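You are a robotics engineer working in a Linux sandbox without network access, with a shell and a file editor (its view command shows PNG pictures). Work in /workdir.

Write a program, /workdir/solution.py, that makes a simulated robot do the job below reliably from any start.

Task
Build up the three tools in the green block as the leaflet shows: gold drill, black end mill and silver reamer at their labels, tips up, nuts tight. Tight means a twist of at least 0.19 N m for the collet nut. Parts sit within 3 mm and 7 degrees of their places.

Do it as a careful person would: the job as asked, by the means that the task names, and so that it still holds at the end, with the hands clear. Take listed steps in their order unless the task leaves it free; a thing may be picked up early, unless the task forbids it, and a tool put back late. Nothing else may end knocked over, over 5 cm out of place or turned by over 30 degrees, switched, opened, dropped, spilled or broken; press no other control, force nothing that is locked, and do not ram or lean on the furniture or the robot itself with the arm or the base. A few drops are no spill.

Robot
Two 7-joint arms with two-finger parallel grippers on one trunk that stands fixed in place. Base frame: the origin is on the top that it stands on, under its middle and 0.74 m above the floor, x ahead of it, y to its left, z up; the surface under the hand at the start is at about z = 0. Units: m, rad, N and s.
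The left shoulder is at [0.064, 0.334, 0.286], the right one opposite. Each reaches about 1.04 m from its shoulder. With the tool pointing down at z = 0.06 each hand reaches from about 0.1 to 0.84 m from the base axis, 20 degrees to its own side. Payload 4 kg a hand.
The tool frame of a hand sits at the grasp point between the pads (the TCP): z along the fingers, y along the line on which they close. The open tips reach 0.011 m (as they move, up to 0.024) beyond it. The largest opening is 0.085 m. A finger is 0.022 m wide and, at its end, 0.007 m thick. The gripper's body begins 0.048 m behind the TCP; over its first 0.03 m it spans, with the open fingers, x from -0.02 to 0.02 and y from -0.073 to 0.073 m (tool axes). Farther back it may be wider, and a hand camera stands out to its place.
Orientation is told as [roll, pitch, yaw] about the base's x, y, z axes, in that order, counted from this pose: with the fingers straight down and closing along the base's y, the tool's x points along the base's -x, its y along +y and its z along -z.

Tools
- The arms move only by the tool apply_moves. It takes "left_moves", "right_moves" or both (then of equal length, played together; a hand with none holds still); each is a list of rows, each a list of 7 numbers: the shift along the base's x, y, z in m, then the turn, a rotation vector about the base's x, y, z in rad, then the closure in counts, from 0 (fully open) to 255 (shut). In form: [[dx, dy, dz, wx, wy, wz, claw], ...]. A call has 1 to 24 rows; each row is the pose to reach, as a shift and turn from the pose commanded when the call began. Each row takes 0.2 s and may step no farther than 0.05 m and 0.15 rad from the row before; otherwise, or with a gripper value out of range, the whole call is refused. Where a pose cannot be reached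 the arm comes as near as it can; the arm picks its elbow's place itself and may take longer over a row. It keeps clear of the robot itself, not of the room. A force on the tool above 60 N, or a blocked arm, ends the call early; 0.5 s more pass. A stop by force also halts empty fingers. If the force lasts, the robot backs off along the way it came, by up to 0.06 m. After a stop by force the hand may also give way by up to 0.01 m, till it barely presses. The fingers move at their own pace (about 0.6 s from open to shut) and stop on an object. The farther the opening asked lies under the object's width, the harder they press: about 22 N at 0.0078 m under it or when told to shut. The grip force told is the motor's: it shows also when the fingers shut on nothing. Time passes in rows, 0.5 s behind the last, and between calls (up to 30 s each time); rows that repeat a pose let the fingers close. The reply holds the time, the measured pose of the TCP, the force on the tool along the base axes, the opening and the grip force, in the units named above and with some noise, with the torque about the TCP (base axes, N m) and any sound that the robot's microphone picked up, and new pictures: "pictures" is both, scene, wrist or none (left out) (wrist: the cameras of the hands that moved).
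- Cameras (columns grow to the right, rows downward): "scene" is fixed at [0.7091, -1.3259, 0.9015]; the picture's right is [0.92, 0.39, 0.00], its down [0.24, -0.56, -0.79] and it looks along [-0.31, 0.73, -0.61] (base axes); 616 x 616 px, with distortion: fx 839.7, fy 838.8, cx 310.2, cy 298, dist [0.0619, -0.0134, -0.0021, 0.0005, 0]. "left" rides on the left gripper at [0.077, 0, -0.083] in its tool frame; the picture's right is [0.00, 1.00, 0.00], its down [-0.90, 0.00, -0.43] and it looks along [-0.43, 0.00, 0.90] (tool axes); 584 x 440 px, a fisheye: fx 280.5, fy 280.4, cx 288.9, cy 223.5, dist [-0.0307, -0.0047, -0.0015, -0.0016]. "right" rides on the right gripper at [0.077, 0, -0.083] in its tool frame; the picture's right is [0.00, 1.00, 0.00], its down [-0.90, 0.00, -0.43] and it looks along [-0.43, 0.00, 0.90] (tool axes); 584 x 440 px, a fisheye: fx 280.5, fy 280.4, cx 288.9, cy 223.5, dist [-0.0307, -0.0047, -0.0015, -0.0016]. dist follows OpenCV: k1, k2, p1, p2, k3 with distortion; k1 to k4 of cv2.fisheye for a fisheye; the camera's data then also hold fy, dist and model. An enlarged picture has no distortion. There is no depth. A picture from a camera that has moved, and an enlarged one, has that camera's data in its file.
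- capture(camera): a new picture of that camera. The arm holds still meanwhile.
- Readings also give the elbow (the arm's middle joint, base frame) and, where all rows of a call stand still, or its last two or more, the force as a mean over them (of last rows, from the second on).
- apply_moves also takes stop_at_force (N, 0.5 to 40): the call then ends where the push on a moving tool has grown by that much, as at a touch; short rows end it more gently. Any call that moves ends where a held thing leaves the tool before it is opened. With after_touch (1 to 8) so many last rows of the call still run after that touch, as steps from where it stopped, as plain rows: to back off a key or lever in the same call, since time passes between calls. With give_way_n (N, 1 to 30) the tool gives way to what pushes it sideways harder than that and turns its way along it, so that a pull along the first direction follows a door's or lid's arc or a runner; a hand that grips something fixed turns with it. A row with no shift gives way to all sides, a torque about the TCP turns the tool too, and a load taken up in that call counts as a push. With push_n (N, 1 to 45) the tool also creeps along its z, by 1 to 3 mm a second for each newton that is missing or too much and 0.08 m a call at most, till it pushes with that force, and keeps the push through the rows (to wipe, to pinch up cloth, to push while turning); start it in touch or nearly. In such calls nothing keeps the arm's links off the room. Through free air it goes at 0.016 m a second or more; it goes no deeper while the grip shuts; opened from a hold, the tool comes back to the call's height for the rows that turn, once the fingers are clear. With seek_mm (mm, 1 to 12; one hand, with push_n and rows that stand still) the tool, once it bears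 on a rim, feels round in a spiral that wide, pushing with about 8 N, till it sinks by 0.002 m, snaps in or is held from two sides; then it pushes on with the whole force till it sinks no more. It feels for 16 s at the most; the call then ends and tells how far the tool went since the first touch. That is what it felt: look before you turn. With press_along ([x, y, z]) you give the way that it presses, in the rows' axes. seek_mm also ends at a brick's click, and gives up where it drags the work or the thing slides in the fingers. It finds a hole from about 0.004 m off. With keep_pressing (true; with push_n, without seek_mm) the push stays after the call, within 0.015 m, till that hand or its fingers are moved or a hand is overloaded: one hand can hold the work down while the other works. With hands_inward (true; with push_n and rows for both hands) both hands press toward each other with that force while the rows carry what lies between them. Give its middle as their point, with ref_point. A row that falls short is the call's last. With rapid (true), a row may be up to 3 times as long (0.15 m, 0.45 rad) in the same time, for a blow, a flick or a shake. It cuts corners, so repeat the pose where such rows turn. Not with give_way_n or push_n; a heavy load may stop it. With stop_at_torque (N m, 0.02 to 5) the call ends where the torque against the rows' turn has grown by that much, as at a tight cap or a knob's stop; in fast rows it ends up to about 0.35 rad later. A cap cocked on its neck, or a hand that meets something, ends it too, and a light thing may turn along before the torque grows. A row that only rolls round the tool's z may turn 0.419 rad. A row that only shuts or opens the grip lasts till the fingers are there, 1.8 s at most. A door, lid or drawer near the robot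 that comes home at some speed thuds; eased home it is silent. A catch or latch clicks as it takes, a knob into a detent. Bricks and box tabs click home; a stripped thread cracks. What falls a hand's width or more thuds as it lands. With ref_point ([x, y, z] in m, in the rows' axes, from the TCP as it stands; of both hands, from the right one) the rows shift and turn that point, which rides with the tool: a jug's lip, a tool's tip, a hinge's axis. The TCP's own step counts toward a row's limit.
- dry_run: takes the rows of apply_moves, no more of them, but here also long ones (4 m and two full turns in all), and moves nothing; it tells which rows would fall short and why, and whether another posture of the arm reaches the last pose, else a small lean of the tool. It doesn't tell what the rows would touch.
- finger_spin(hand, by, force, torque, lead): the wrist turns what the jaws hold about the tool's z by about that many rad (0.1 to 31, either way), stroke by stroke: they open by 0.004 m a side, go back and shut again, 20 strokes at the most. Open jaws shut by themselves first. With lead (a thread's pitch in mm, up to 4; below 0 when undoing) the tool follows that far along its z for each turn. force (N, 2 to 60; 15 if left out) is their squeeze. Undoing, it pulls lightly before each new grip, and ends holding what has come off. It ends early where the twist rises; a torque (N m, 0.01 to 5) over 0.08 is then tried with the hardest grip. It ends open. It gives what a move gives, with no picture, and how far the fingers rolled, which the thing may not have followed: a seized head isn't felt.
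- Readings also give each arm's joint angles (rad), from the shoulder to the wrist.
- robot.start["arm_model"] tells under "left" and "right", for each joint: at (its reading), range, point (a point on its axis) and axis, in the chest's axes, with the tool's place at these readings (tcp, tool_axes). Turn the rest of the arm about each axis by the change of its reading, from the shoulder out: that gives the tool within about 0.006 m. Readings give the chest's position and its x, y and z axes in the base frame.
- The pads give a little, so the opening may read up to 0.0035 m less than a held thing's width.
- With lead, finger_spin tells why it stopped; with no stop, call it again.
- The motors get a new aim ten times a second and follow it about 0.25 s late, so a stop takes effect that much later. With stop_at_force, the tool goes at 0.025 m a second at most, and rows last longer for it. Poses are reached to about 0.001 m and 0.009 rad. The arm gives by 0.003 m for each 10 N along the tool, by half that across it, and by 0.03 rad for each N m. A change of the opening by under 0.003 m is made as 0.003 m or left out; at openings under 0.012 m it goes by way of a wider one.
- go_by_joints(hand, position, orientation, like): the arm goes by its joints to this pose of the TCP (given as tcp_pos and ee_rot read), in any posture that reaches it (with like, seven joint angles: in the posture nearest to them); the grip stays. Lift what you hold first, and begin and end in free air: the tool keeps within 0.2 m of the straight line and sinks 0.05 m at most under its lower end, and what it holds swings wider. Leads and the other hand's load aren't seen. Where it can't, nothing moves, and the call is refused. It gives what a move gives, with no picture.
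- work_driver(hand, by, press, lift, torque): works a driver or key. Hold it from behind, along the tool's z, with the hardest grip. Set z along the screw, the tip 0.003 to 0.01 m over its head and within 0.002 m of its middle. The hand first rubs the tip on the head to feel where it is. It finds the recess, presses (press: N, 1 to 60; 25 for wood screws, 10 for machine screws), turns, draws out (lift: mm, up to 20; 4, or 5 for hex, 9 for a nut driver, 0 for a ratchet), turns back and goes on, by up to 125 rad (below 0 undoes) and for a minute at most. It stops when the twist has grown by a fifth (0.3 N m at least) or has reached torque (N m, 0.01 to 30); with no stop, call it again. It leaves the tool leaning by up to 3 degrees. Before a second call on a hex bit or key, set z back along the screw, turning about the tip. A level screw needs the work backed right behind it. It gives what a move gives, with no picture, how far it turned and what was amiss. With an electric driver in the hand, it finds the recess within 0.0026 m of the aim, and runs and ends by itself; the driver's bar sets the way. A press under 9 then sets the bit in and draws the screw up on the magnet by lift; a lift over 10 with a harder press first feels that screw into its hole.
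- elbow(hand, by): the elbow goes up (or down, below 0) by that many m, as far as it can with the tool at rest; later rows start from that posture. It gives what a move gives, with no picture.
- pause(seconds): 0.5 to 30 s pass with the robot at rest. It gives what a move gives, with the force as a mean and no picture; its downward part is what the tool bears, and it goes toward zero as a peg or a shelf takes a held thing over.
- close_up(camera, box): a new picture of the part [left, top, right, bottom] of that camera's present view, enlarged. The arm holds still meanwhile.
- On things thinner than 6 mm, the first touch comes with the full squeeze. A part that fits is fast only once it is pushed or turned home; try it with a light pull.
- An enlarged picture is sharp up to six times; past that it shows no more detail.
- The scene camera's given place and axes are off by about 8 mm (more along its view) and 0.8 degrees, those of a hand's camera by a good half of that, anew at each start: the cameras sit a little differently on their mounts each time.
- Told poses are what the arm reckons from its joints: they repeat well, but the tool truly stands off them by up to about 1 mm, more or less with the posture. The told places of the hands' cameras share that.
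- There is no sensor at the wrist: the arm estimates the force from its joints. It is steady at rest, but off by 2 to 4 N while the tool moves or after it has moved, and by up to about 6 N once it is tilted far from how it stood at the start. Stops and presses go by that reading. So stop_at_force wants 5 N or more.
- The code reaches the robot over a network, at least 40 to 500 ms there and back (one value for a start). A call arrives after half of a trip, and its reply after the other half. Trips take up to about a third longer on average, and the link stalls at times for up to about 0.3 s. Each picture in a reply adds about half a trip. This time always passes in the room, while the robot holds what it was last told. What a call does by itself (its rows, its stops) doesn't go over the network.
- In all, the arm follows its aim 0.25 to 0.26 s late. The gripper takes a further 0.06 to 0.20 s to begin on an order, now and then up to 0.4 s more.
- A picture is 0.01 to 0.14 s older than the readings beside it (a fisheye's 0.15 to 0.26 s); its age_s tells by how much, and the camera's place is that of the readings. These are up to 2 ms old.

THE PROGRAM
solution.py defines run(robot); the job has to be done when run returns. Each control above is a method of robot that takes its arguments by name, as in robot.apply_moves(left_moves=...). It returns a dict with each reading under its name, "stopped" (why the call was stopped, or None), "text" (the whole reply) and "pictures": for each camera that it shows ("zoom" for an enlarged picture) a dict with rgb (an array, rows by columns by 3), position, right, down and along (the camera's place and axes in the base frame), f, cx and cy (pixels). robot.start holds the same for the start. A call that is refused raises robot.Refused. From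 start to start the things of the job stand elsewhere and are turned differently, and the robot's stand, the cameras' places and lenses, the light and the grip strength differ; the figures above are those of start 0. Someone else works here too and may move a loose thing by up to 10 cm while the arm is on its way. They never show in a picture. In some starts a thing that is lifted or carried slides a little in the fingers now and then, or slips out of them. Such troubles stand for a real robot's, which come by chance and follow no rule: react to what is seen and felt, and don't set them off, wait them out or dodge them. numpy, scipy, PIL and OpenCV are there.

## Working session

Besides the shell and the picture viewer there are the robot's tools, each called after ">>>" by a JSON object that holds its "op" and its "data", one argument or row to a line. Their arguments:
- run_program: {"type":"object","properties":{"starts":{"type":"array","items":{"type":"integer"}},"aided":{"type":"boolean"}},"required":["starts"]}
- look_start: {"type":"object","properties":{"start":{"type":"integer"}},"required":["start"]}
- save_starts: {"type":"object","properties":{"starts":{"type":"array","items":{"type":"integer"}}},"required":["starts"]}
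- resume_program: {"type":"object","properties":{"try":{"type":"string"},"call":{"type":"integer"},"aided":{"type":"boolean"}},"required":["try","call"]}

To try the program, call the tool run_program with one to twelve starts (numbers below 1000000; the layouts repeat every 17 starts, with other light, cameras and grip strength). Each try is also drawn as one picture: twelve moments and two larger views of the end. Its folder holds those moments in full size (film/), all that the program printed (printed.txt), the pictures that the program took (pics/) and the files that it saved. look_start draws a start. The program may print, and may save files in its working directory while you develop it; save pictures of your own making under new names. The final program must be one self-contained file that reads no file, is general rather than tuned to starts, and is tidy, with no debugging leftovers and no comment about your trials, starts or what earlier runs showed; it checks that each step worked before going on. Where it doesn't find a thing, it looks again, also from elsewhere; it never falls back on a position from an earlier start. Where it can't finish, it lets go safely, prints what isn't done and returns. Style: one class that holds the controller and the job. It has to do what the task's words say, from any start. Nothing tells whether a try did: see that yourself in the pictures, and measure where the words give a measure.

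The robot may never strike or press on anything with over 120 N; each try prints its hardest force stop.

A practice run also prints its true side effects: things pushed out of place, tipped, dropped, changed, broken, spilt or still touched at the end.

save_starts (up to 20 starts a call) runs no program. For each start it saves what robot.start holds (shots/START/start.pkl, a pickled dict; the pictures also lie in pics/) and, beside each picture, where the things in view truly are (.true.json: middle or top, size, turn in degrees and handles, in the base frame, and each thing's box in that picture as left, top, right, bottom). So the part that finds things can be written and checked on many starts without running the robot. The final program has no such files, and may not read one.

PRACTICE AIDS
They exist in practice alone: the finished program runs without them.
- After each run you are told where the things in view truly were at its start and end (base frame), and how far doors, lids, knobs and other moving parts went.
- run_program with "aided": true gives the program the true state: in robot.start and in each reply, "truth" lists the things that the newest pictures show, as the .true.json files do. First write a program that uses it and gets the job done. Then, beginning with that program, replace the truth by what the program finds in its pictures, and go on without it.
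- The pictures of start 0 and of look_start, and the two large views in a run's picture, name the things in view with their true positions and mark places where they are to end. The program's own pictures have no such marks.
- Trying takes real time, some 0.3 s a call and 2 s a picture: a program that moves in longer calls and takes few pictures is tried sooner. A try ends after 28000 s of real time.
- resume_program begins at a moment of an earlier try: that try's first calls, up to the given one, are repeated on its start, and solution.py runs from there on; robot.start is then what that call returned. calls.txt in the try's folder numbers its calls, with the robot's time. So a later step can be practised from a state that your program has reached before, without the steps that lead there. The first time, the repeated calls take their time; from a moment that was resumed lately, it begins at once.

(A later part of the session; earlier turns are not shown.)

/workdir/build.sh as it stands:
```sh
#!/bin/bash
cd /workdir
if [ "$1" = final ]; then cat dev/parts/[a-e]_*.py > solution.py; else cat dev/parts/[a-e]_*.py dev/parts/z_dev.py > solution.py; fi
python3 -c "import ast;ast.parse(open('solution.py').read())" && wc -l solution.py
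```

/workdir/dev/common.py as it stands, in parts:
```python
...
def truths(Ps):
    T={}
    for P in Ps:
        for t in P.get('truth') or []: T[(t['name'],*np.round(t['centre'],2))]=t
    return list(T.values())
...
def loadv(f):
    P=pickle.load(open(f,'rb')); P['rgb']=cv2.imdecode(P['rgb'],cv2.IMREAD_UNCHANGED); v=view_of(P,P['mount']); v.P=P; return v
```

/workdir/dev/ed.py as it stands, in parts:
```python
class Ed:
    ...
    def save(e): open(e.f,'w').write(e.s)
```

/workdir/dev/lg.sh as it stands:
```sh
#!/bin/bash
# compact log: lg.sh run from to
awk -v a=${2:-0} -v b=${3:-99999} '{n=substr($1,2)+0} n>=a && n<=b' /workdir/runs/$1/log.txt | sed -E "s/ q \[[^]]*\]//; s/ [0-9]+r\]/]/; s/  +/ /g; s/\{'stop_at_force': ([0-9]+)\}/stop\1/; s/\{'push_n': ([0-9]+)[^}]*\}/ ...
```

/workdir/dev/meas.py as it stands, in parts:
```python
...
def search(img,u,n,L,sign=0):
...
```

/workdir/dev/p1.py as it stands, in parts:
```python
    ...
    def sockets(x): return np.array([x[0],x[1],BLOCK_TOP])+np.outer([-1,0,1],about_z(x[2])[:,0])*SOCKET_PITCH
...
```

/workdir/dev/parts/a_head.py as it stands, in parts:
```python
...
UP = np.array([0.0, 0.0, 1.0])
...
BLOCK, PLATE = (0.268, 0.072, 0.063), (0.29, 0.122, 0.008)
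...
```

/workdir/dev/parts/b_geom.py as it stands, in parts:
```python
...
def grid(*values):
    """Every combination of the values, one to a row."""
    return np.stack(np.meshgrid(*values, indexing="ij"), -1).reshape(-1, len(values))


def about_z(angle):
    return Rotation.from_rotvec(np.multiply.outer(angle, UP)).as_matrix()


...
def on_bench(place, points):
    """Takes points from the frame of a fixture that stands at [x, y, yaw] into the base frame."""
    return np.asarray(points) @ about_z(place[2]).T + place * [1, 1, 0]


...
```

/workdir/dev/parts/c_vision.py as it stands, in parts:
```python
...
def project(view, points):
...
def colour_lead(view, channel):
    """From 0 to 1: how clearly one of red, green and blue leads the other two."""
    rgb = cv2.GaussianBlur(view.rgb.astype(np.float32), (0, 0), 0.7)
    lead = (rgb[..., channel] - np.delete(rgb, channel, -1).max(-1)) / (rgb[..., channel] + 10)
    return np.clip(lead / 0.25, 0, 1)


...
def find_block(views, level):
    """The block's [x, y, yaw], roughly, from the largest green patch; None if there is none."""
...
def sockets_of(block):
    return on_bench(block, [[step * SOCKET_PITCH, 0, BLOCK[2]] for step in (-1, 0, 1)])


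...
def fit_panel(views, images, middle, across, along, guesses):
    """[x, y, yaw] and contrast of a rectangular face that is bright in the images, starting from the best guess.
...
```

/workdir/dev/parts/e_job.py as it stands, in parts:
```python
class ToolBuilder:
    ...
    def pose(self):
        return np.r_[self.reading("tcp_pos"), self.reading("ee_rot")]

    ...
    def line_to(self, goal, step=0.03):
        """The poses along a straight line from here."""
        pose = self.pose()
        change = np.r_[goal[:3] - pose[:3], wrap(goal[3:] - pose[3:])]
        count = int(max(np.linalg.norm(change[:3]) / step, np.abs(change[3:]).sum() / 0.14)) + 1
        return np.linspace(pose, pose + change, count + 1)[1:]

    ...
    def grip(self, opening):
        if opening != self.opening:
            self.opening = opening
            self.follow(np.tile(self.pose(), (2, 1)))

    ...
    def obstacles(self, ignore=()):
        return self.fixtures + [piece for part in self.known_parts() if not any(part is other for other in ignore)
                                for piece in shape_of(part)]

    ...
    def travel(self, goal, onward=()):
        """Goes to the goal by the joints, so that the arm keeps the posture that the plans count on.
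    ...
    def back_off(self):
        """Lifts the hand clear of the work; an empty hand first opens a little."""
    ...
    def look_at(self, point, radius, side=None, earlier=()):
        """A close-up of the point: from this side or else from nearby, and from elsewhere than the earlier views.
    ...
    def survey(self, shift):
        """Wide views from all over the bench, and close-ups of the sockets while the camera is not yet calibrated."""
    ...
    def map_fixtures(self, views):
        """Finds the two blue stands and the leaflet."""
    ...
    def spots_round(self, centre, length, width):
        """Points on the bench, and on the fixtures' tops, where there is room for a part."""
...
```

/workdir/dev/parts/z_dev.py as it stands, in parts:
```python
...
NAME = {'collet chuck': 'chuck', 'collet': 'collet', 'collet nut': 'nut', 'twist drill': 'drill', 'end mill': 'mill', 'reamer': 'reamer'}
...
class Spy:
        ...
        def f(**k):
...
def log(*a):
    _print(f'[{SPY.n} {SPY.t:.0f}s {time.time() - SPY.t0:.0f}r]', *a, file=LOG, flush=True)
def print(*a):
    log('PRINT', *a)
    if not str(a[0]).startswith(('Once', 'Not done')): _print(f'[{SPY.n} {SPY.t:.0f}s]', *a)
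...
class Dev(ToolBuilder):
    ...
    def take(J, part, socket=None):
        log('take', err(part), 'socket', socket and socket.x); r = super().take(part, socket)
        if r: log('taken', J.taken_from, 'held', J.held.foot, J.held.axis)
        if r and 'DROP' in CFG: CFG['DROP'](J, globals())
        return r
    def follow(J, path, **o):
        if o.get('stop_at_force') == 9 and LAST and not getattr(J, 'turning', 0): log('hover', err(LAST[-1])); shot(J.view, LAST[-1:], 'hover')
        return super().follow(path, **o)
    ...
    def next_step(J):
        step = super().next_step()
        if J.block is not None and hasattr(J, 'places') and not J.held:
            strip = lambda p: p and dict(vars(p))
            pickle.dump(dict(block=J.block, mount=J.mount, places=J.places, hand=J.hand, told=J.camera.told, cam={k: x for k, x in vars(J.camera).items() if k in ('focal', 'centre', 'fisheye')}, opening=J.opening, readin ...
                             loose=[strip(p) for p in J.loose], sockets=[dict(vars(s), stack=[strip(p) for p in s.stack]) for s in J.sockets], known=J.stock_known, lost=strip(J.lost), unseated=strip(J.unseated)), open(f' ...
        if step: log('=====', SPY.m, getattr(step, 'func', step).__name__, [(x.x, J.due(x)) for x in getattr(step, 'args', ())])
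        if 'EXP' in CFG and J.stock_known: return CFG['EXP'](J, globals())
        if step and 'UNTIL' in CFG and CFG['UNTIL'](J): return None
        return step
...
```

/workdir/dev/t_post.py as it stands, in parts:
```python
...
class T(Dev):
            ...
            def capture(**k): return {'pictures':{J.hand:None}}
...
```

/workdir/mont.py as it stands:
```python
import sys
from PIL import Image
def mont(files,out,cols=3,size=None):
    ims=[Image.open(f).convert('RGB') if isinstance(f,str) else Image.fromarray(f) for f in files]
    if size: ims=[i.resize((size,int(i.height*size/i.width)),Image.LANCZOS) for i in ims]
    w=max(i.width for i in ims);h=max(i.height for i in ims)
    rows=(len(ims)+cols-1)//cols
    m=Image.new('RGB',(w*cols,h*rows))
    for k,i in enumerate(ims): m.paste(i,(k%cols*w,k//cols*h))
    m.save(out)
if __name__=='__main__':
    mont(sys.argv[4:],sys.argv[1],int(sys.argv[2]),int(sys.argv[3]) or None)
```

View /tmp/a.png

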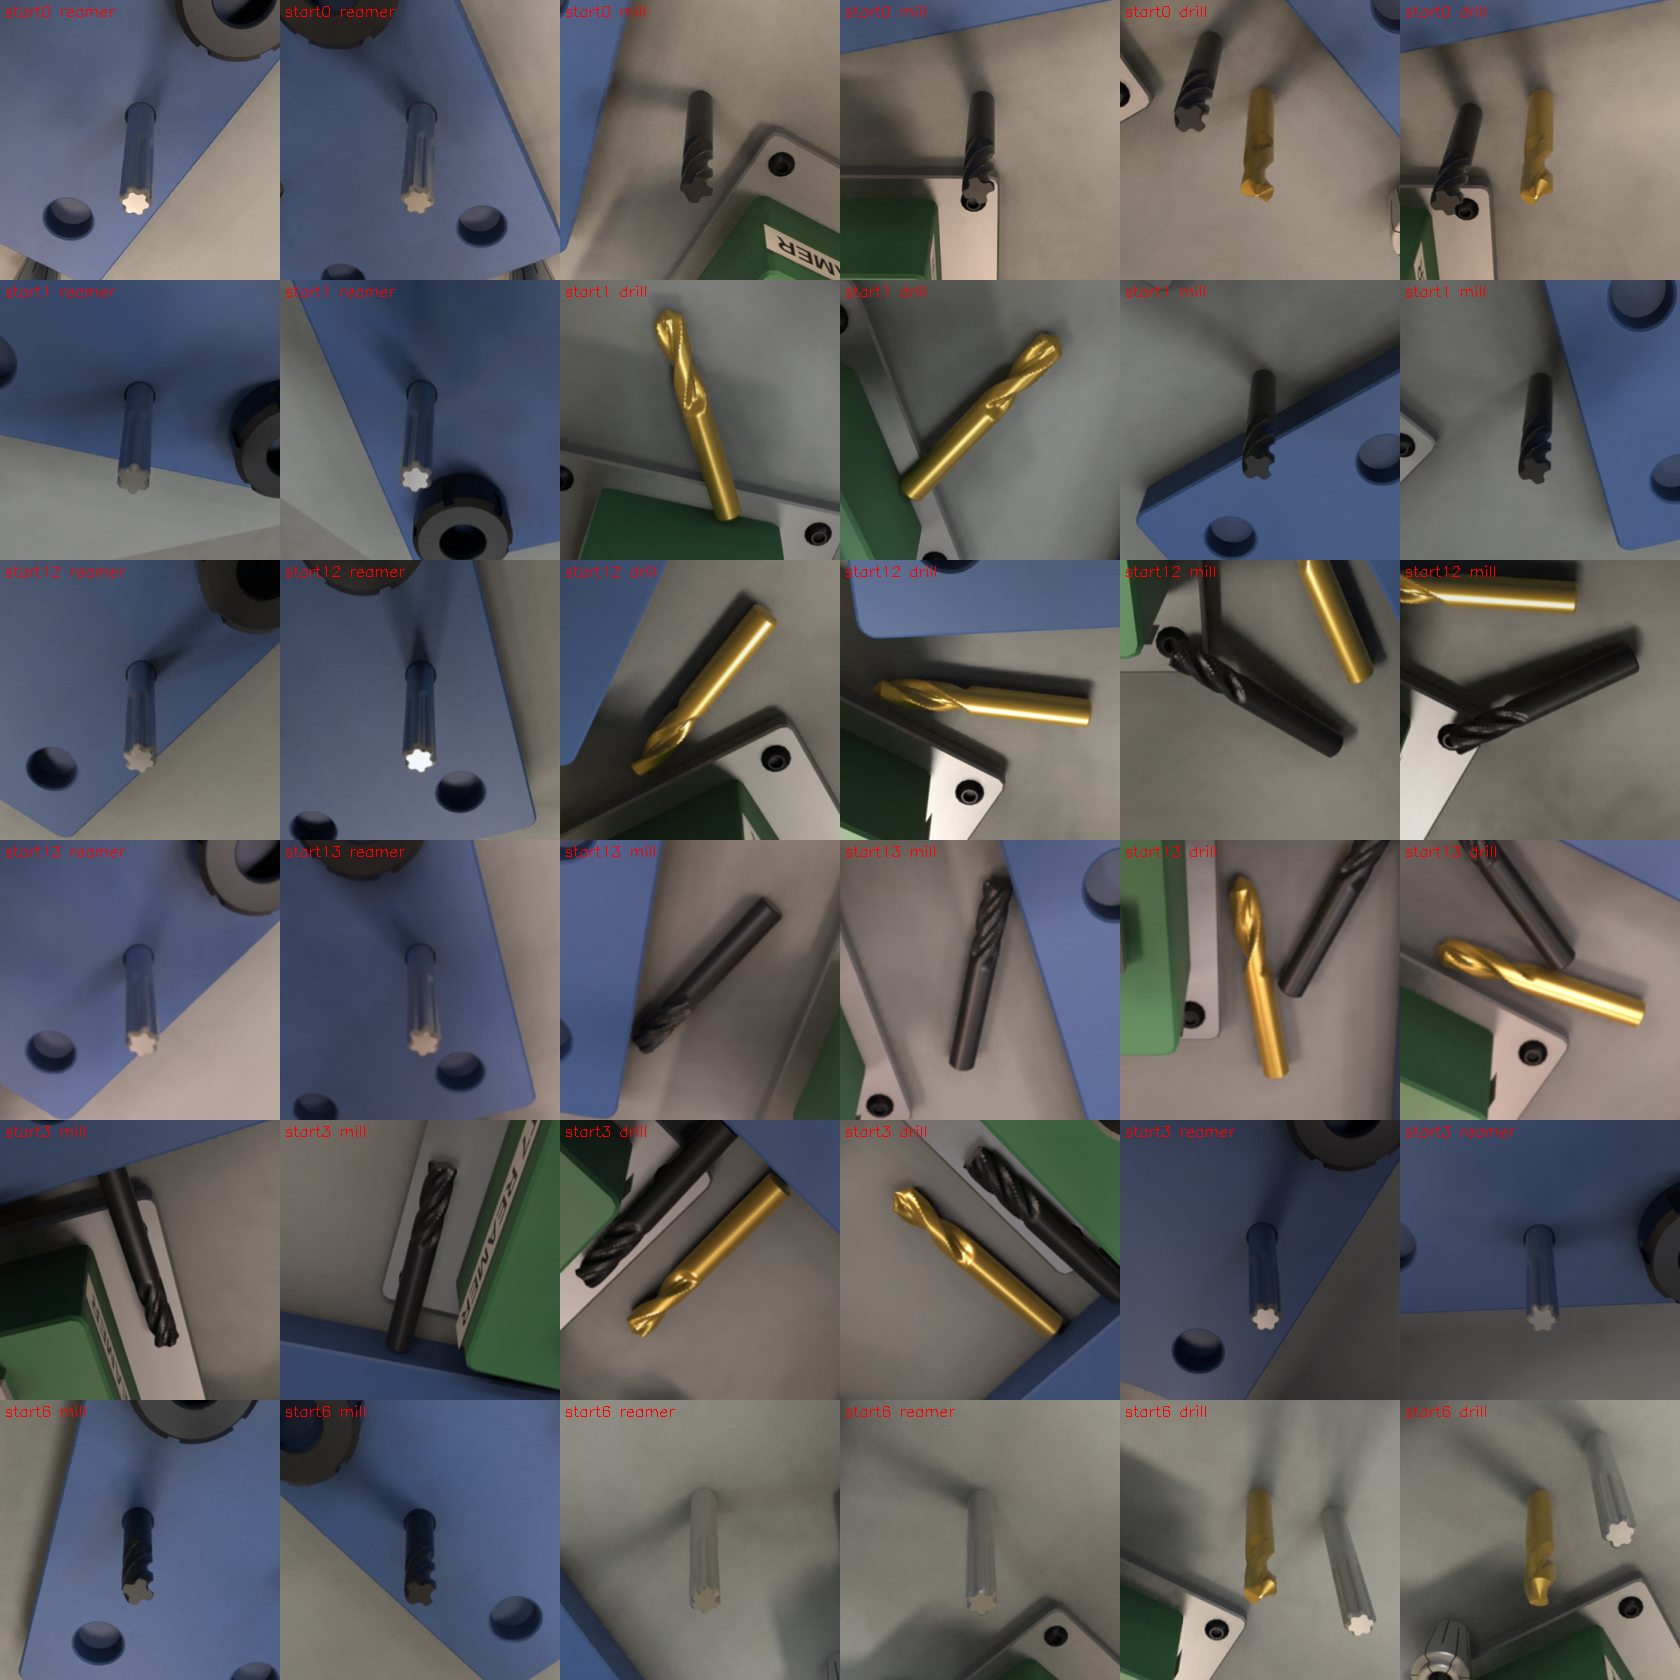

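```bash
cd /workdir/dev && sed -i "s/if 'EXP' in CFG and/if CFG.get('EXP') and/" parts/z_dev.py && grep -m1 "tighten" ../runs/026_start14/log.txt ../runs/026_start11/log.txt; cat > cfg.py <<'E'
KEEP=1
LIMIT=2500
def EXP(J,G):
    np=G['np']; log=G['log']; SPY=G['SPY']; NAME=G['NAME']; rnd=np.random.default_rng(SPY.n)
    for part in [p for p in J.loose if p.kind in G['LABELS']]:
        try:
            if not J.take(part,J.sockets[0]): continue
            spots=J.spots_round(G['on_bench'](J.block,[0,0,0]),.7,.26); spots=spots[np.min([d(spots+.05*G['UP']) for d in J.obstacles()],0)>.045]
            for _ in range(30):
                if J.travel(np.r_[spots[rnd.integers(len(spots))][:2],.19,0,rnd.choice([-.5,.5]),rnd.uniform(-3,3)]): break
            J.follow(J.line_to(G['raised'](J.pose(),-.06)),stop_at_force=9)
            k=part.kind; J.held=None; J.grip(0.05); J.back_off(); J.robot.pause(seconds=3)
            J.robot.capture(camera=J.hand)
            T=[t for t in SPY.truth if NAME.get(t['name'])==k]
            log('DROPPED',k,T)
            if T:
                V=[]
                for _ in range(3):
                    v=J.look_at(np.array(T[0]['centre']),.086,earlier=V)
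                    if v: V.append(v); log('LOOK',k,T[0]['centre'])
        except RuntimeError as e: log('ERR',e); J.back_off()
    J.map_fixtures(J.survey((0,0))[0])
STATES={}
E
cd .. && ./build.sh
```

```text
../runs/026_start14/log.txt:[294 580s 888r] ===== 294 tighten [(0.0, None)]
../runs/026_start11/log.txt:[353 708s 1040r] ===== 353 tighten [(0.0, None)]
1541 solution.py
```

>>> {"op": "run_program", "data": {
  "starts": [0,1,2,7,8,14],
  "aided": true
}}

```text
start 0: the program ran to its end; ended at 313 s after 155 calls; force stops 0; side effects: none; picture: runs/028_start0/film.png
truly, at the start (base frame, m): collet chuck middle [0.187, 0.009, 0.049], turned -23.0 degrees; collet middle [0.22, -0.332, 0.018], turned 100.0 degrees; twist drill middle [0.469, -0.522, 0.044], turned -34.0 degrees; collet chuck middle [0.318, -0.168, 0.049], turned -52.0 degrees; collet middle [0.626, -0.586, 0.018], turned 29.0 degrees; end mill middle [0.508, -0.462, 0.041], turned -34.0 degrees; collet chuck middle [0.108, -0.218, 0.049], turned -8.0 degrees; collet middle [0.337, -0.529, 0.018], turned -154.0 degrees; reamer middle [0.429, -0.582, 0.046], turned -34.0 degrees; collet nut middle [0.477, -0.614, 0.035], turned -34.0 degrees; collet nut middle [0.517, -0.554, 0.035], turned -34.0 degrees; collet nut middle [0.557, -0.494, 0.035], turned -34.0 degrees; leaflet middle [0.547, -0.086, 0.133], turned -35.0 degrees; collet stand middle [0.469, -0.522, 0.012], turned -34.0 degrees
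truly, at the end (base frame, m): collet chuck middle [0.187, 0.009, 0.049], turned -23.0 degrees; collet middle [0.22, -0.332, 0.018], turned 100.0 degrees; twist drill middle [0.307, -0.424, 0.005], turned 179.0 degrees; collet chuck middle [0.318, -0.168, 0.049], turned -52.0 degrees; collet middle [0.626, -0.586, 0.018], turned 29.0 degrees; end mill middle [0.232, -0.081, 0.005], turned -124.0 degrees; collet chuck middle [0.108, -0.218, 0.049], turned -8.0 degrees; collet middle [0.337, -0.529, 0.018], turned -154.0 degrees; reamer middle [0.539, -0.386, 0.005], turned 17.0 degrees; collet nut middle [0.477, -0.614, 0.035], turned -34.0 degrees; collet nut middle [0.517, -0.554, 0.035], turned -34.0 degrees; collet nut middle [0.557, -0.494, 0.035], turned -34.0 degrees; blue holder stand middle [0.071, -0.099, 0.028], turned -45.0 degrees; leaflet middle [0.547, -0.086, 0.133], turned -35.0 degrees
[154 311s] The three tools are built and their nuts are tight.
[155 313s] real 423 pics 55 MB 224

start 1: the program ran to its end; ended at 303 s after 148 calls; force stops 0; side effects: none; picture: runs/028_start1/film.png
truly, at the start (base frame, m): collet chuck middle [0.379, -0.169, 0.049], turned -19.0 degrees; collet middle [0.25, -0.426, 0.018], turned 170.0 degrees; twist drill middle [0.434, -0.547, 0.044], turned -74.0 degrees; collet chuck middle [0.238, -0.038, 0.049], turned -105.0 degrees; collet middle [0.221, -0.342, 0.018], turned 58.0 degrees; end mill middle [0.503, -0.527, 0.041], turned -74.0 degrees; collet chuck middle [0.15, -0.195, 0.049], turned 25.0 degrees; collet middle [0.293, -0.154, 0.018], turned 32.0 degrees; reamer middle [0.365, -0.567, 0.046], turned -74.0 degrees; collet nut middle [0.381, -0.622, 0.035], turned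 -74.0 degrees; collet nut middle [0.45, -0.602, 0.035], turned -74.0 degrees; collet nut middle [0.519, -0.582, 0.035], turned -74.0 degrees; leaflet middle [0.531, -0.078, 0.133], turned -48.0 degrees; collet stand middle [0.434, -0.547, 0.012], turned -74.0 degrees
truly, at the end (base frame, m): collet chuck middle [0.379, -0.169, 0.049], turned -19.0 degrees; collet middle [0.25, -0.426, 0.018], turned 170.0 degrees; twist drill middle [0.531, -0.357, 0.005], turned 128.0 degrees; collet chuck middle [0.238, -0.038, 0.049], turned -105.0 degrees; collet middle [0.221, -0.342, 0.018], turned 58.0 degrees; end mill middle [0.311, -0.403, 0.005], turned 31.0 degrees; collet chuck middle [0.15, -0.195, 0.049], turned 25.0 degrees; collet middle [0.293, -0.154, 0.018], turned 32.0 degrees; reamer middle [0.472, -0.41, 0.005], turned 98.0 degrees; collet nut middle [0.381, -0.622, 0.035], turned -74.0 degrees; collet nut middle [0.45, -0.602, 0.035], turned -74.0 degrees; collet nut middle [0.519, -0.582, 0.035], turned -74.0 degrees; leaflet middle [0.531, -0.078, 0.133], turned -48.0 degrees; blue holder stand middle [0.071, -0.099, 0.028], turned -45.0 degrees
[147 301s] The three tools are built and their nuts are tight.
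[148 303s] real 404 pics 55 MB 218

start 2: the program ran to its end; ended at 512 s after 345 calls; force stops 0; side effects: none; picture: runs/028_start2/film.png
truly, at the start (base frame, m): collet chuck middle [0.125, -0.266, 0.049], turned 144.0 degrees; collet middle [0.378, -0.224, 0.018], turned -83.0 degrees; twist drill middle [0.588, -0.529, 0.044], turned -25.0 degrees; collet chuck middle [0.236, -0.396, 0.049], turned -126.0 degrees; collet middle [0.498, -0.707, 0.018], turned -64.0 degrees; end mill middle [0.618, -0.464, 0.041], turned -25.0 degrees; collet chuck middle [0.251, -0.12, 0.049], turned -44.0 degrees; collet middle [0.367, -0.579, 0.018], turned 126.0 degrees; reamer middle [0.557, -0.594, 0.046], turned -25.0 degrees; collet nut middle [0.61, -0.619, 0.035], turned -25.0 degrees; collet nut middle [0.64, -0.553, 0.035], turned -25.0 degrees; collet nut middle [0.67, -0.488, 0.035], turned -25.0 degrees; leaflet middle [0.569, -0.112, 0.133], turned -38.0 degrees; collet stand middle [0.588, -0.529, 0.012], turned -25.0 degrees
truly, at the end (base frame, m): collet chuck middle [0.125, -0.266, 0.049], turned 144.0 degrees; collet middle [0.378, -0.224, 0.018], turned -83.0 degrees; twist drill middle [0.588, -0.529, 0.044], turned -25.0 degrees; collet chuck middle [0.236, -0.396, 0.049], turned -126.0 degrees; collet middle [0.498, -0.707, 0.018], turned -64.0 degrees; end mill middle [0.618, -0.464, 0.041], turned -25.0 degrees; collet chuck middle [0.251, -0.12, 0.049], turned -44.0 degrees; collet middle [0.367, -0.579, 0.018], turned 126.0 degrees; reamer middle [0.557, -0.594, 0.046], turned -25.0 degrees; collet nut middle [0.61, -0.619, 0.035], turned -25.0 degrees; collet nut middle [0.64, -0.553, 0.035], turned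 -25.0 degrees; collet nut middle [0.67, -0.488, 0.035], turned -25.0 degrees; leaflet middle [0.569, -0.112, 0.133], turned -38.0 degrees; blue holder stand middle [0.106, -0.134, 0.028], turned -45.0 degrees
[344 509s] Stopped: this step has been tried too often.
[345 512s] real 862 pics 214 MB 168

start 7: the program ran to its end; ended at 356 s after 173 calls; force stops 0; side effects: none; picture: runs/028_start7/film.png
truly, at the start (base frame, m): collet chuck middle [0.588, 0.358, 0.049], turned -116.0 degrees; collet middle [-0.103, 0.163, 0.018], turned 155.0 degrees; twist drill middle [0.097, 0.129, 0.044], turned -139.0 degrees; collet chuck middle [0.216, 0.348, 0.049], turned 157.0 degrees; collet middle [0.173, 0.042, 0.018], turned -145.0 degrees; end mill middle [0.144, 0.075, 0.041], turned -139.0 degrees; collet chuck middle [0.252, 0.427, 0.049], turned 12.0 degrees; collet middle [0.183, -0.015, 0.018], turned -28.0 degrees; reamer middle [0.049, 0.183, 0.046], turned -139.0 degrees; collet nut middle [0.006, 0.145, 0.035], turned -139.0 degrees; collet nut middle [0.053, 0.091, 0.035], turned -139.0 degrees; collet nut middle [0.101, 0.037, 0.035], turned -139.0 degrees; leaflet middle [0.457, 0.035, 0.133], turned -136.0 degrees; blue holder stand middle [0.466, 0.495, 0.028], turned -135.0 degrees; collet stand middle [0.097, 0.129, 0.012], turned -139.0 degrees
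truly, at the end (base frame, m): collet chuck middle [0.588, 0.358, 0.049], turned -116.0 degrees; collet middle [-0.103, 0.163, 0.018], turned 155.0 degrees; twist drill middle [0.147, 0.135, 0.029], turned 150.0 degrees; collet chuck middle [0.216, 0.348, 0.049], turned 157.0 degrees; collet middle [0.173, 0.042, 0.018], turned -145.0 degrees; end mill middle [0.501, 0.332, 0.005], turned 101.0 degrees; collet chuck middle [0.252, 0.427, 0.049], turned 12.0 degrees; collet middle [0.183, -0.015, 0.018], turned -28.0 degrees; reamer middle [0.434, 0.153, 0.005], turned -46.0 degrees; collet nut middle [0.006, 0.145, 0.035], turned -139.0 degrees; collet nut middle [0.053, 0.091, 0.035], turned -139.0 degrees; collet nut middle [0.101, 0.037, 0.035], turned -139.0 degrees; leaflet middle [0.457, 0.035, 0.133], turned -136.0 degrees; collet stand middle [0.097, 0.129, 0.012], turned -139.0 degrees
[172 354s] The three tools are built and their nuts are tight.
[173 356s] real 480 pics 60 MB 234

start 8: the program ran to its end; ended at 335 s after 157 calls; force stops 0; side effects: none; picture: runs/028_start8/film.png
truly, at the start (base frame, m): collet chuck middle [0.204, -0.335, 0.049], turned 47.0 degrees; collet middle [0.619, -0.446, 0.018], turned 71.0 degrees; twist drill middle [0.417, -0.54, 0.044], turned -39.0 degrees; collet chuck middle [0.406, -0.229, 0.049], turned 160.0 degrees; collet middle [0.324, -0.161, 0.018], turned 112.0 degrees; end mill middle [0.462, -0.484, 0.041], turned -39.0 degrees; collet chuck middle [0.258, -0.118, 0.049], turned -40.0 degrees; collet middle [0.591, -0.573, 0.018], turned 30.0 degrees; reamer middle [0.372, -0.596, 0.046], turned -39.0 degrees; collet nut middle [0.417, -0.633, 0.035], turned -39.0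 degrees; collet nut middle [0.462, -0.577, 0.035], turned -39.0 degrees; collet nut middle [0.507, -0.521, 0.035], turned -39.0 degrees; leaflet middle [0.53, -0.069, 0.133], turned -45.0 degrees; collet stand middle [0.417, -0.54, 0.012], turned -39.0 degrees
truly, at the end (base frame, m): collet chuck middle [0.204, -0.335, 0.049], turned 47.0 degrees; collet middle [0.619, -0.446, 0.018], turned 71.0 degrees; twist drill middle [0.314, -0.465, 0.005], turned -2.0 degrees; collet chuck middle [0.406, -0.229, 0.049], turned 160.0 degrees; collet middle [0.324, -0.161, 0.018], turned 112.0 degrees; end mill middle [0.118, -0.178, 0.005], turned -125.0 degrees; collet chuck middle [0.258, -0.118, 0.049], turned -40.0 degrees; collet middle [0.591, -0.573, 0.018], turned 30.0 degrees; reamer middle [0.546, -0.381, 0.005], turned -162.0 degrees; collet nut middle [0.417, -0.633, 0.035], turned -39.0 degrees; collet nut middle [0.462, -0.577, 0.035], turned -39.0 degrees; collet nut middle [0.507, -0.521, 0.035], turned -39.0 degrees; leaflet middle [0.53, -0.069, 0.133], turned -45.0 degrees; blue holder stand middle [0.071, -0.099, 0.028], turned -45.0 degrees
[156 333s] The three tools are built and their nuts are tight.
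[157 335s] real 466 pics 56 MB 219

start 14: the program ran to its end; ended at 314 s after 156 calls; force stops 0; side effects: none; picture: runs/028_start14/film.png
truly, at the start (base frame, m): collet chuck middle [0.178, -0.153, 0.049], turned -79.0 degrees; collet middle [0.423, -0.256, 0.018], turned 111.0 degrees; twist drill middle [0.429, -0.469, 0.044], turned -44.0 degrees; collet chuck middle [0.246, -0.06, 0.049], turned -137.0 degrees; collet middle [0.239, -0.479, 0.018], turned -128.0 degrees; end mill middle [0.479, -0.418, 0.041], turned -44.0 degrees; collet chuck middle [0.386, -0.183, 0.049], turned 71.0 degrees; collet middle [0.287, -0.424, 0.018], turned -88.0 degrees; reamer middle [0.379, -0.521, 0.046], turned -44.0 degrees; collet nut middle [0.42, -0.561, 0.035], turned -44.0 degrees; collet nut middle [0.47, -0.509, 0.035], turned -44.0 degrees; collet nut middle [0.52, -0.458, 0.035], turned -44.0 degrees; leaflet middle [0.468, -0.029, 0.133], turned -44.0 degrees; collet stand middle [0.429, -0.469, 0.012], turned -44.0 degrees
truly, at the end (base frame, m): collet chuck middle [0.178, -0.153, 0.049], turned -79.0 degrees; collet middle [0.423, -0.256, 0.018], turned 111.0 degrees; twist drill middle [0.58, -0.371, 0.005], turned -60.0 degrees; collet chuck middle [0.246, -0.06, 0.049], turned -137.0 degrees; collet middle [0.239, -0.479, 0.018], turned -128.0 degrees; end mill middle [0.428, -0.467, 0.029], turned -78.0 degrees; collet chuck middle [0.386, -0.183, 0.049], turned 71.0 degrees; collet middle [0.287, -0.424, 0.018], turned -88.0 degrees; reamer middle [0.34, -0.097, 0.005], turned -3.0 degrees; collet nut middle [0.42, -0.561, 0.035], turned -44.0 degrees; collet nut middle [0.47, -0.509, 0.035], turned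 -44.0 degrees; collet nut middle [0.52, -0.458, 0.035], turned -44.0 degrees; leaflet middle [0.468, -0.029, 0.133], turned -44.0 degrees; blue holder stand middle [0.071, -0.099, 0.028], turned -45.0 degrees
[155 312s] The three tools are built and their nuts are tight.
[156 314s] real 422 pics 57 MB 222
```

```bash
cd /workdir/dev && grep "PRINT\|fixtures\|hand \|labels" ../runs/028_start2/log.txt | cut -c1-200 | head -8; ./lg.sh 028_start2 1 30 150 | head -24; ls ../runs/028_start2/pics | head -5
```

```text
[1 0s 2r] hand right [ 0.36   -0.336   5.4978]
[25 33s 55r] PRINT Once more: the block's sockets can't be made out.
[49 69s 114r] PRINT Once more: the block's sockets can't be made out.
[74 107s 170r] PRINT Once more: the block's sockets can't be made out.
[98 143s 224r] PRINT Once more: the block's sockets can't be made out.
[122 179s 276r] PRINT Once more: the block's sockets can't be made out.
[146 215s 330r] PRINT Once more: the block's sockets can't be made out.
[171 252s 385r] PRINT Once more: the block's sockets can't be made out.
[1 0s] hand right [0.36 -0.336 5.4978]
[1 0s] ===== 1 take_stock []
[2 6s] go_by 0 off 0.3 dq 0.02 [0.6471 -0.5097 0.2445] [-0.002 0.347 2.354] F [0.3 0.3 0.4] Tz -0.06 w 0.0852 0.0 
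[4 9s] go_by 0 off 0.2 dq 0.03 [0.6712 -0.5725 0.2444] [-0.002 0.347 1.573] F [0.9 -0.8 2.1] Tz -0.09 w 0.0852 0.0 
[6 12s] go_by 0 off 0.7 dq 0.02 [0.4786 -0.5826 0.2542] [-0.002 0.172 0.526] F [1.2 -0.7 2.2] Tz -0.12 w 0.0852 0.0 
[8 16s] go_by 0 off 0.4 dq 0.02 [0.4658 -0.3284 0.2537] [0. 0.176 2.358] F [1.1 -2.5 0.6] Tz -0.04 w 0.0852 0.1 
[12 21s] go_by 0 off 0.5 dq 0.02 [0.2856 -0.3644 0.2449] [-0.002 0.347 3.14] F [1.2 1.1 0.2] Tz -0.07 w 0.0852 0.0 
[17 25s] go_by 0 off 0.5 dq 0.04 [0.324 -0.224 0.2535] [-0.002 0.169 -1.834] F [-0.6 0.9 1.3] Tz -0.06 w 0.0852 0.1 
[21 28s] go_by 0 off 0.3 dq 0.01 [0.1466 -0.196 0.2537] [-0.002 0.171 -0.522] F [-1.1 -0.7 0.4] Tz -0.03 w 0.0852 0.0 
[24 33s] go_by 0 off 0.4 dq 0.13 [0.1975 -0.0624 0.2537] [0. 0.173 -1.566] F [-0.5 -1. -0.7] Tz -0.06 w 0.0852 0.0 
[25 33s] PRINT Once more: the block's sockets can't be made out.
[25 33s] ===== 25 take_stock []
[26 40s] go_by 0 off 0.5 dq 0.19 [0.3743 -0.2163 0.247] [-0.12 0.086 2.859] F [0.3 1.9 0.7] Tz -0.13 w 0.0852 0.1 
[27 42s] go_by 0 off 0.4 dq 0.01 [0.6468 -0.5095 0.244] [0.002 0.347 2.356] F [1.1 1.2 1.8] Tz -0.18 w 0.0852 0.0 
[29 45s] go_by 0 off 0.5 dq 0.04 [0.6707 -0.5724 0.2445] [-0.002 0.353 1.574] F [1.7 1.1 2.5] Tz -0.21 w 0.0852 0.0 
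000_left.json
000_left.png
000_right.json
000_right.png
000_scene.json
```

```bash
cd /workdir/dev && cat > r6.py <<'E'
from common import *
fs=sorted(glob.glob('../runs/028_start2/v_00*.pkl')); V=[loadv(f) for f in fs if int(f[-8:-4])<=25]
wide=[v for v in V if v.fisheye is not None]; close=[v for v in V if v.fisheye is None]
rough=find_block(wide,.55); print(rough,len(wide),len(close),[t for t in truths([v.P for v in V]) if 'block' in t['name']])
ims=[]
for v in wide[2:6]+close[:4]:
    im=v.rgb.copy()
    for s in sockets_of(rough if rough is not None else np.array([.36,-.336,5.4978])):
        u=project(v,s); cv2.circle(im,(int(u[0]),int(u[1])),4,(255,0,0),-1)
    ims.append(cv2.resize(im,(440,330) if v.fisheye is not None else (440,440)))
Image.fromarray(np.vstack([np.hstack(ims[:4]),np.hstack(ims[4:8])])).save('/tmp/a.png')
E
python3 r6.py
```

```text
[ 0.313  -0.273   5.4978] 8 8 []
```

View /tmp/a.png

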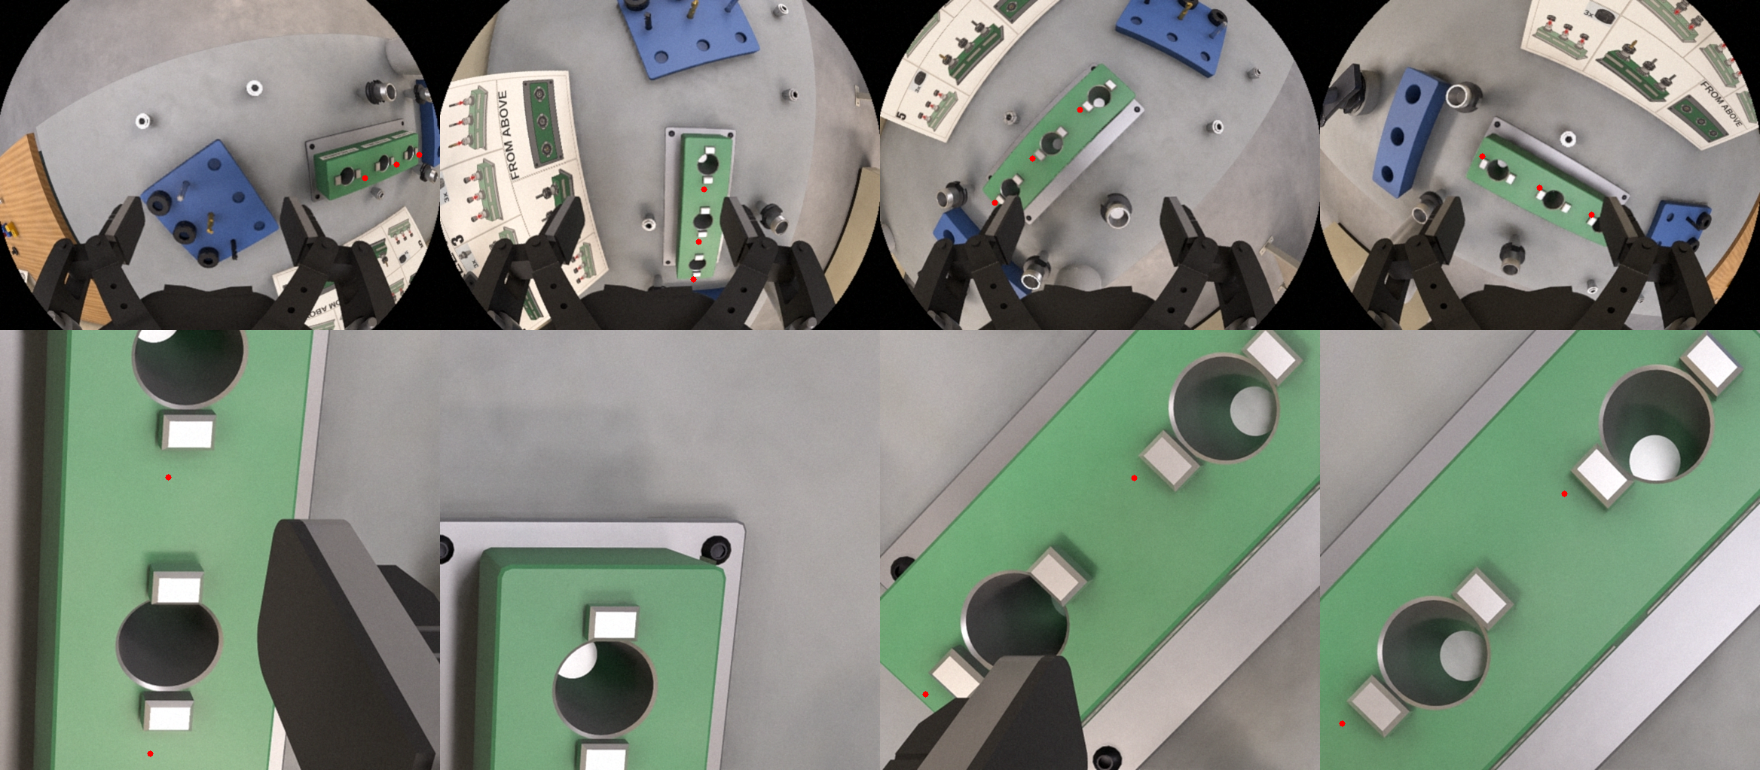

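```bash
cd /workdir/dev && cat > r7.py <<'E'
from common import *
import re
for d in sorted(glob.glob('../runs/02[3-8]*')):
    L=open(d+'/log.txt').read() if os.path.exists(d+'/log.txt') else ''
    m=re.search(r'hand \w+ \[(.*)\]',L)
    if not m: continue
    b0=np.array(m.group(1).split(),float); m=re.search(r'fixtures \[([^]]*)\]',L); tb=np.array(m.group(1).split(),float) if m else np.array([.3318,-.3035,5.4978])
    V=[loadv(f) for f in sorted(glob.glob(d+'/v_00[0-2]*.pkl')) if int(f[-8:-4])<=25]; wide=[v for v in V if v.fisheye is not None]
    t=time.time(); g=[colour_lead(v,1) for v in wide]
    places=grid(np.arange(-.12,.121,.015),np.arange(-.06,.061,.015),np.radians(np.arange(-20,21,5)))
    b,c=fit_panel(wide,g,BLOCK[2]*UP,[BLOCK[0]/2,0,0],[0,BLOCK[1]/2,0],on_bench(b0,places)+b0[2]*UP)
    old=find_block(wide,.55); e=lambda b:((b-tb)@about_z(tb[2])*[1e3,1e3,57]).round()
    print(d[8:],e(b0),e(old),e(b),round(c,2),round(time.time()-t,1))
E
python3 r7.py
```

```text
023_start1 [9. 6. 0.] [-4.  5.  0.] [-5.  3. -0.] 0.35 0.3
023_start3 [ 3. -7.  1.] [-8.  0.  0.] [1. 3. 0.] 0.33 0.3
024_start0 [ 9.  7. -0.] [-21.   6.  -0.] [-4. -3. -0.] 0.29 0.3
024_start10 [ 2. -1. -0.] [ 2.  9. -0.] [1. 4. 0.] 0.35 0.3
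024_start2 [43. -2.  0.] [-23.   9.   0.] [-3.  6. -0.] 0.19 0.3
024_start4 [ 6. 13.  0.] [-5. 10.  2.] [-3.  1.  1.] 0.35 0.3
024_start5 [ 30. -20.  -1.] [ 3.  7. -0.] [-0.  4. -1.] 0.26 0.3
024_start6 [ 6. -0. -0.] [-1.  7. -0.] [-0.  2.  0.] 0.45 0.3
024_start7 [-10.   1.   1.] [-6.  2. -0.] [-1. -0. -0.] 0.39 0.3
024_start9 [-24.  12.   0.] [-2.  5. -1.] [ 3.  1. -0.] 0.37 0.3
026_start11 [23.  4. -1.] [-3.  4.  1.] [-4. -2.  0.] 0.32 0.3
026_start14 [ 1. -9.  0.] [-1.  7.  0.] [ 2. -1.  0.] 0.42 0.3
026_start15 [24.  4. -0.] [-2.  5.  1.] [-4.  0.  2.] 0.32 0.3
026_start21 [ 7. 16. -0.] [-0.  8. -0.] [-1.  4. -1.] 0.29 0.3
026_start22 [24. -0. -1.] [-2.  7. -0.] [-4.  4. -0.] 0.27 0.3
026_start26 [12. -8.  0.] [ 3.  7. -2.] [ 4. -3. -0.] 0.35 0.3
026_start27 [-3.  3. -1.] [-5.  7. -0.] [-6.  1. -0.] 0.23 0.3
026_start8 [ 15. -20.  -2.] [-1.  7.  1.] [0. 1. 0.] 0.37 0.3
027_start0 [ 9.  7. -0.] [-22.   4.  -0.] [-5. -3. -0.] 0.25 0.3
027_start1 [9. 6. 0.] [-3.  5.  0.] [-10.   2.   0.] 0.33 0.3
027_start12 [10.  3. -1.] [-0.  7. -0.] [-2.  1.  0.] 0.35 0.4
027_start13 [28. -6. -1.] [ 5.  7. -0.] [ 3. -2.  0.] 0.29 0.4
027_start3 [ 3. -7.  1.] [-8.  2. -0.] [1. 4. 0.] 0.28 0.3
027_start6 [ 6. -1. -0.] [ 2.  7. -0.] [1. 2. 0.] 0.38 0.3
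028_start0 [9. 7. 0.] [-22.   4.   0.] [-4. -3.  0.] 0.24 0.3
028_start1 [9. 7. 0.] [-3.  5.  0.] [-12.   3.   0.] 0.32 0.3
028_start14 [ 1. -9. -0.] [-0.  8. -0.] [ 2. -1.  0.] 0.34 0.3
028_start2 [43. -3.  0.] [-35.   8.  -0.] [-3.  6.  0.] 0.17 0.3
028_start7 [-10.   1.   1.] [-6.  0. -0.] [ 0. -0. -0.] 0.35 0.3
028_start8 [ 15. -20.  -3.] [-21.   6.  -0.] [-0.  1.  1.] 0.31 0.3
```

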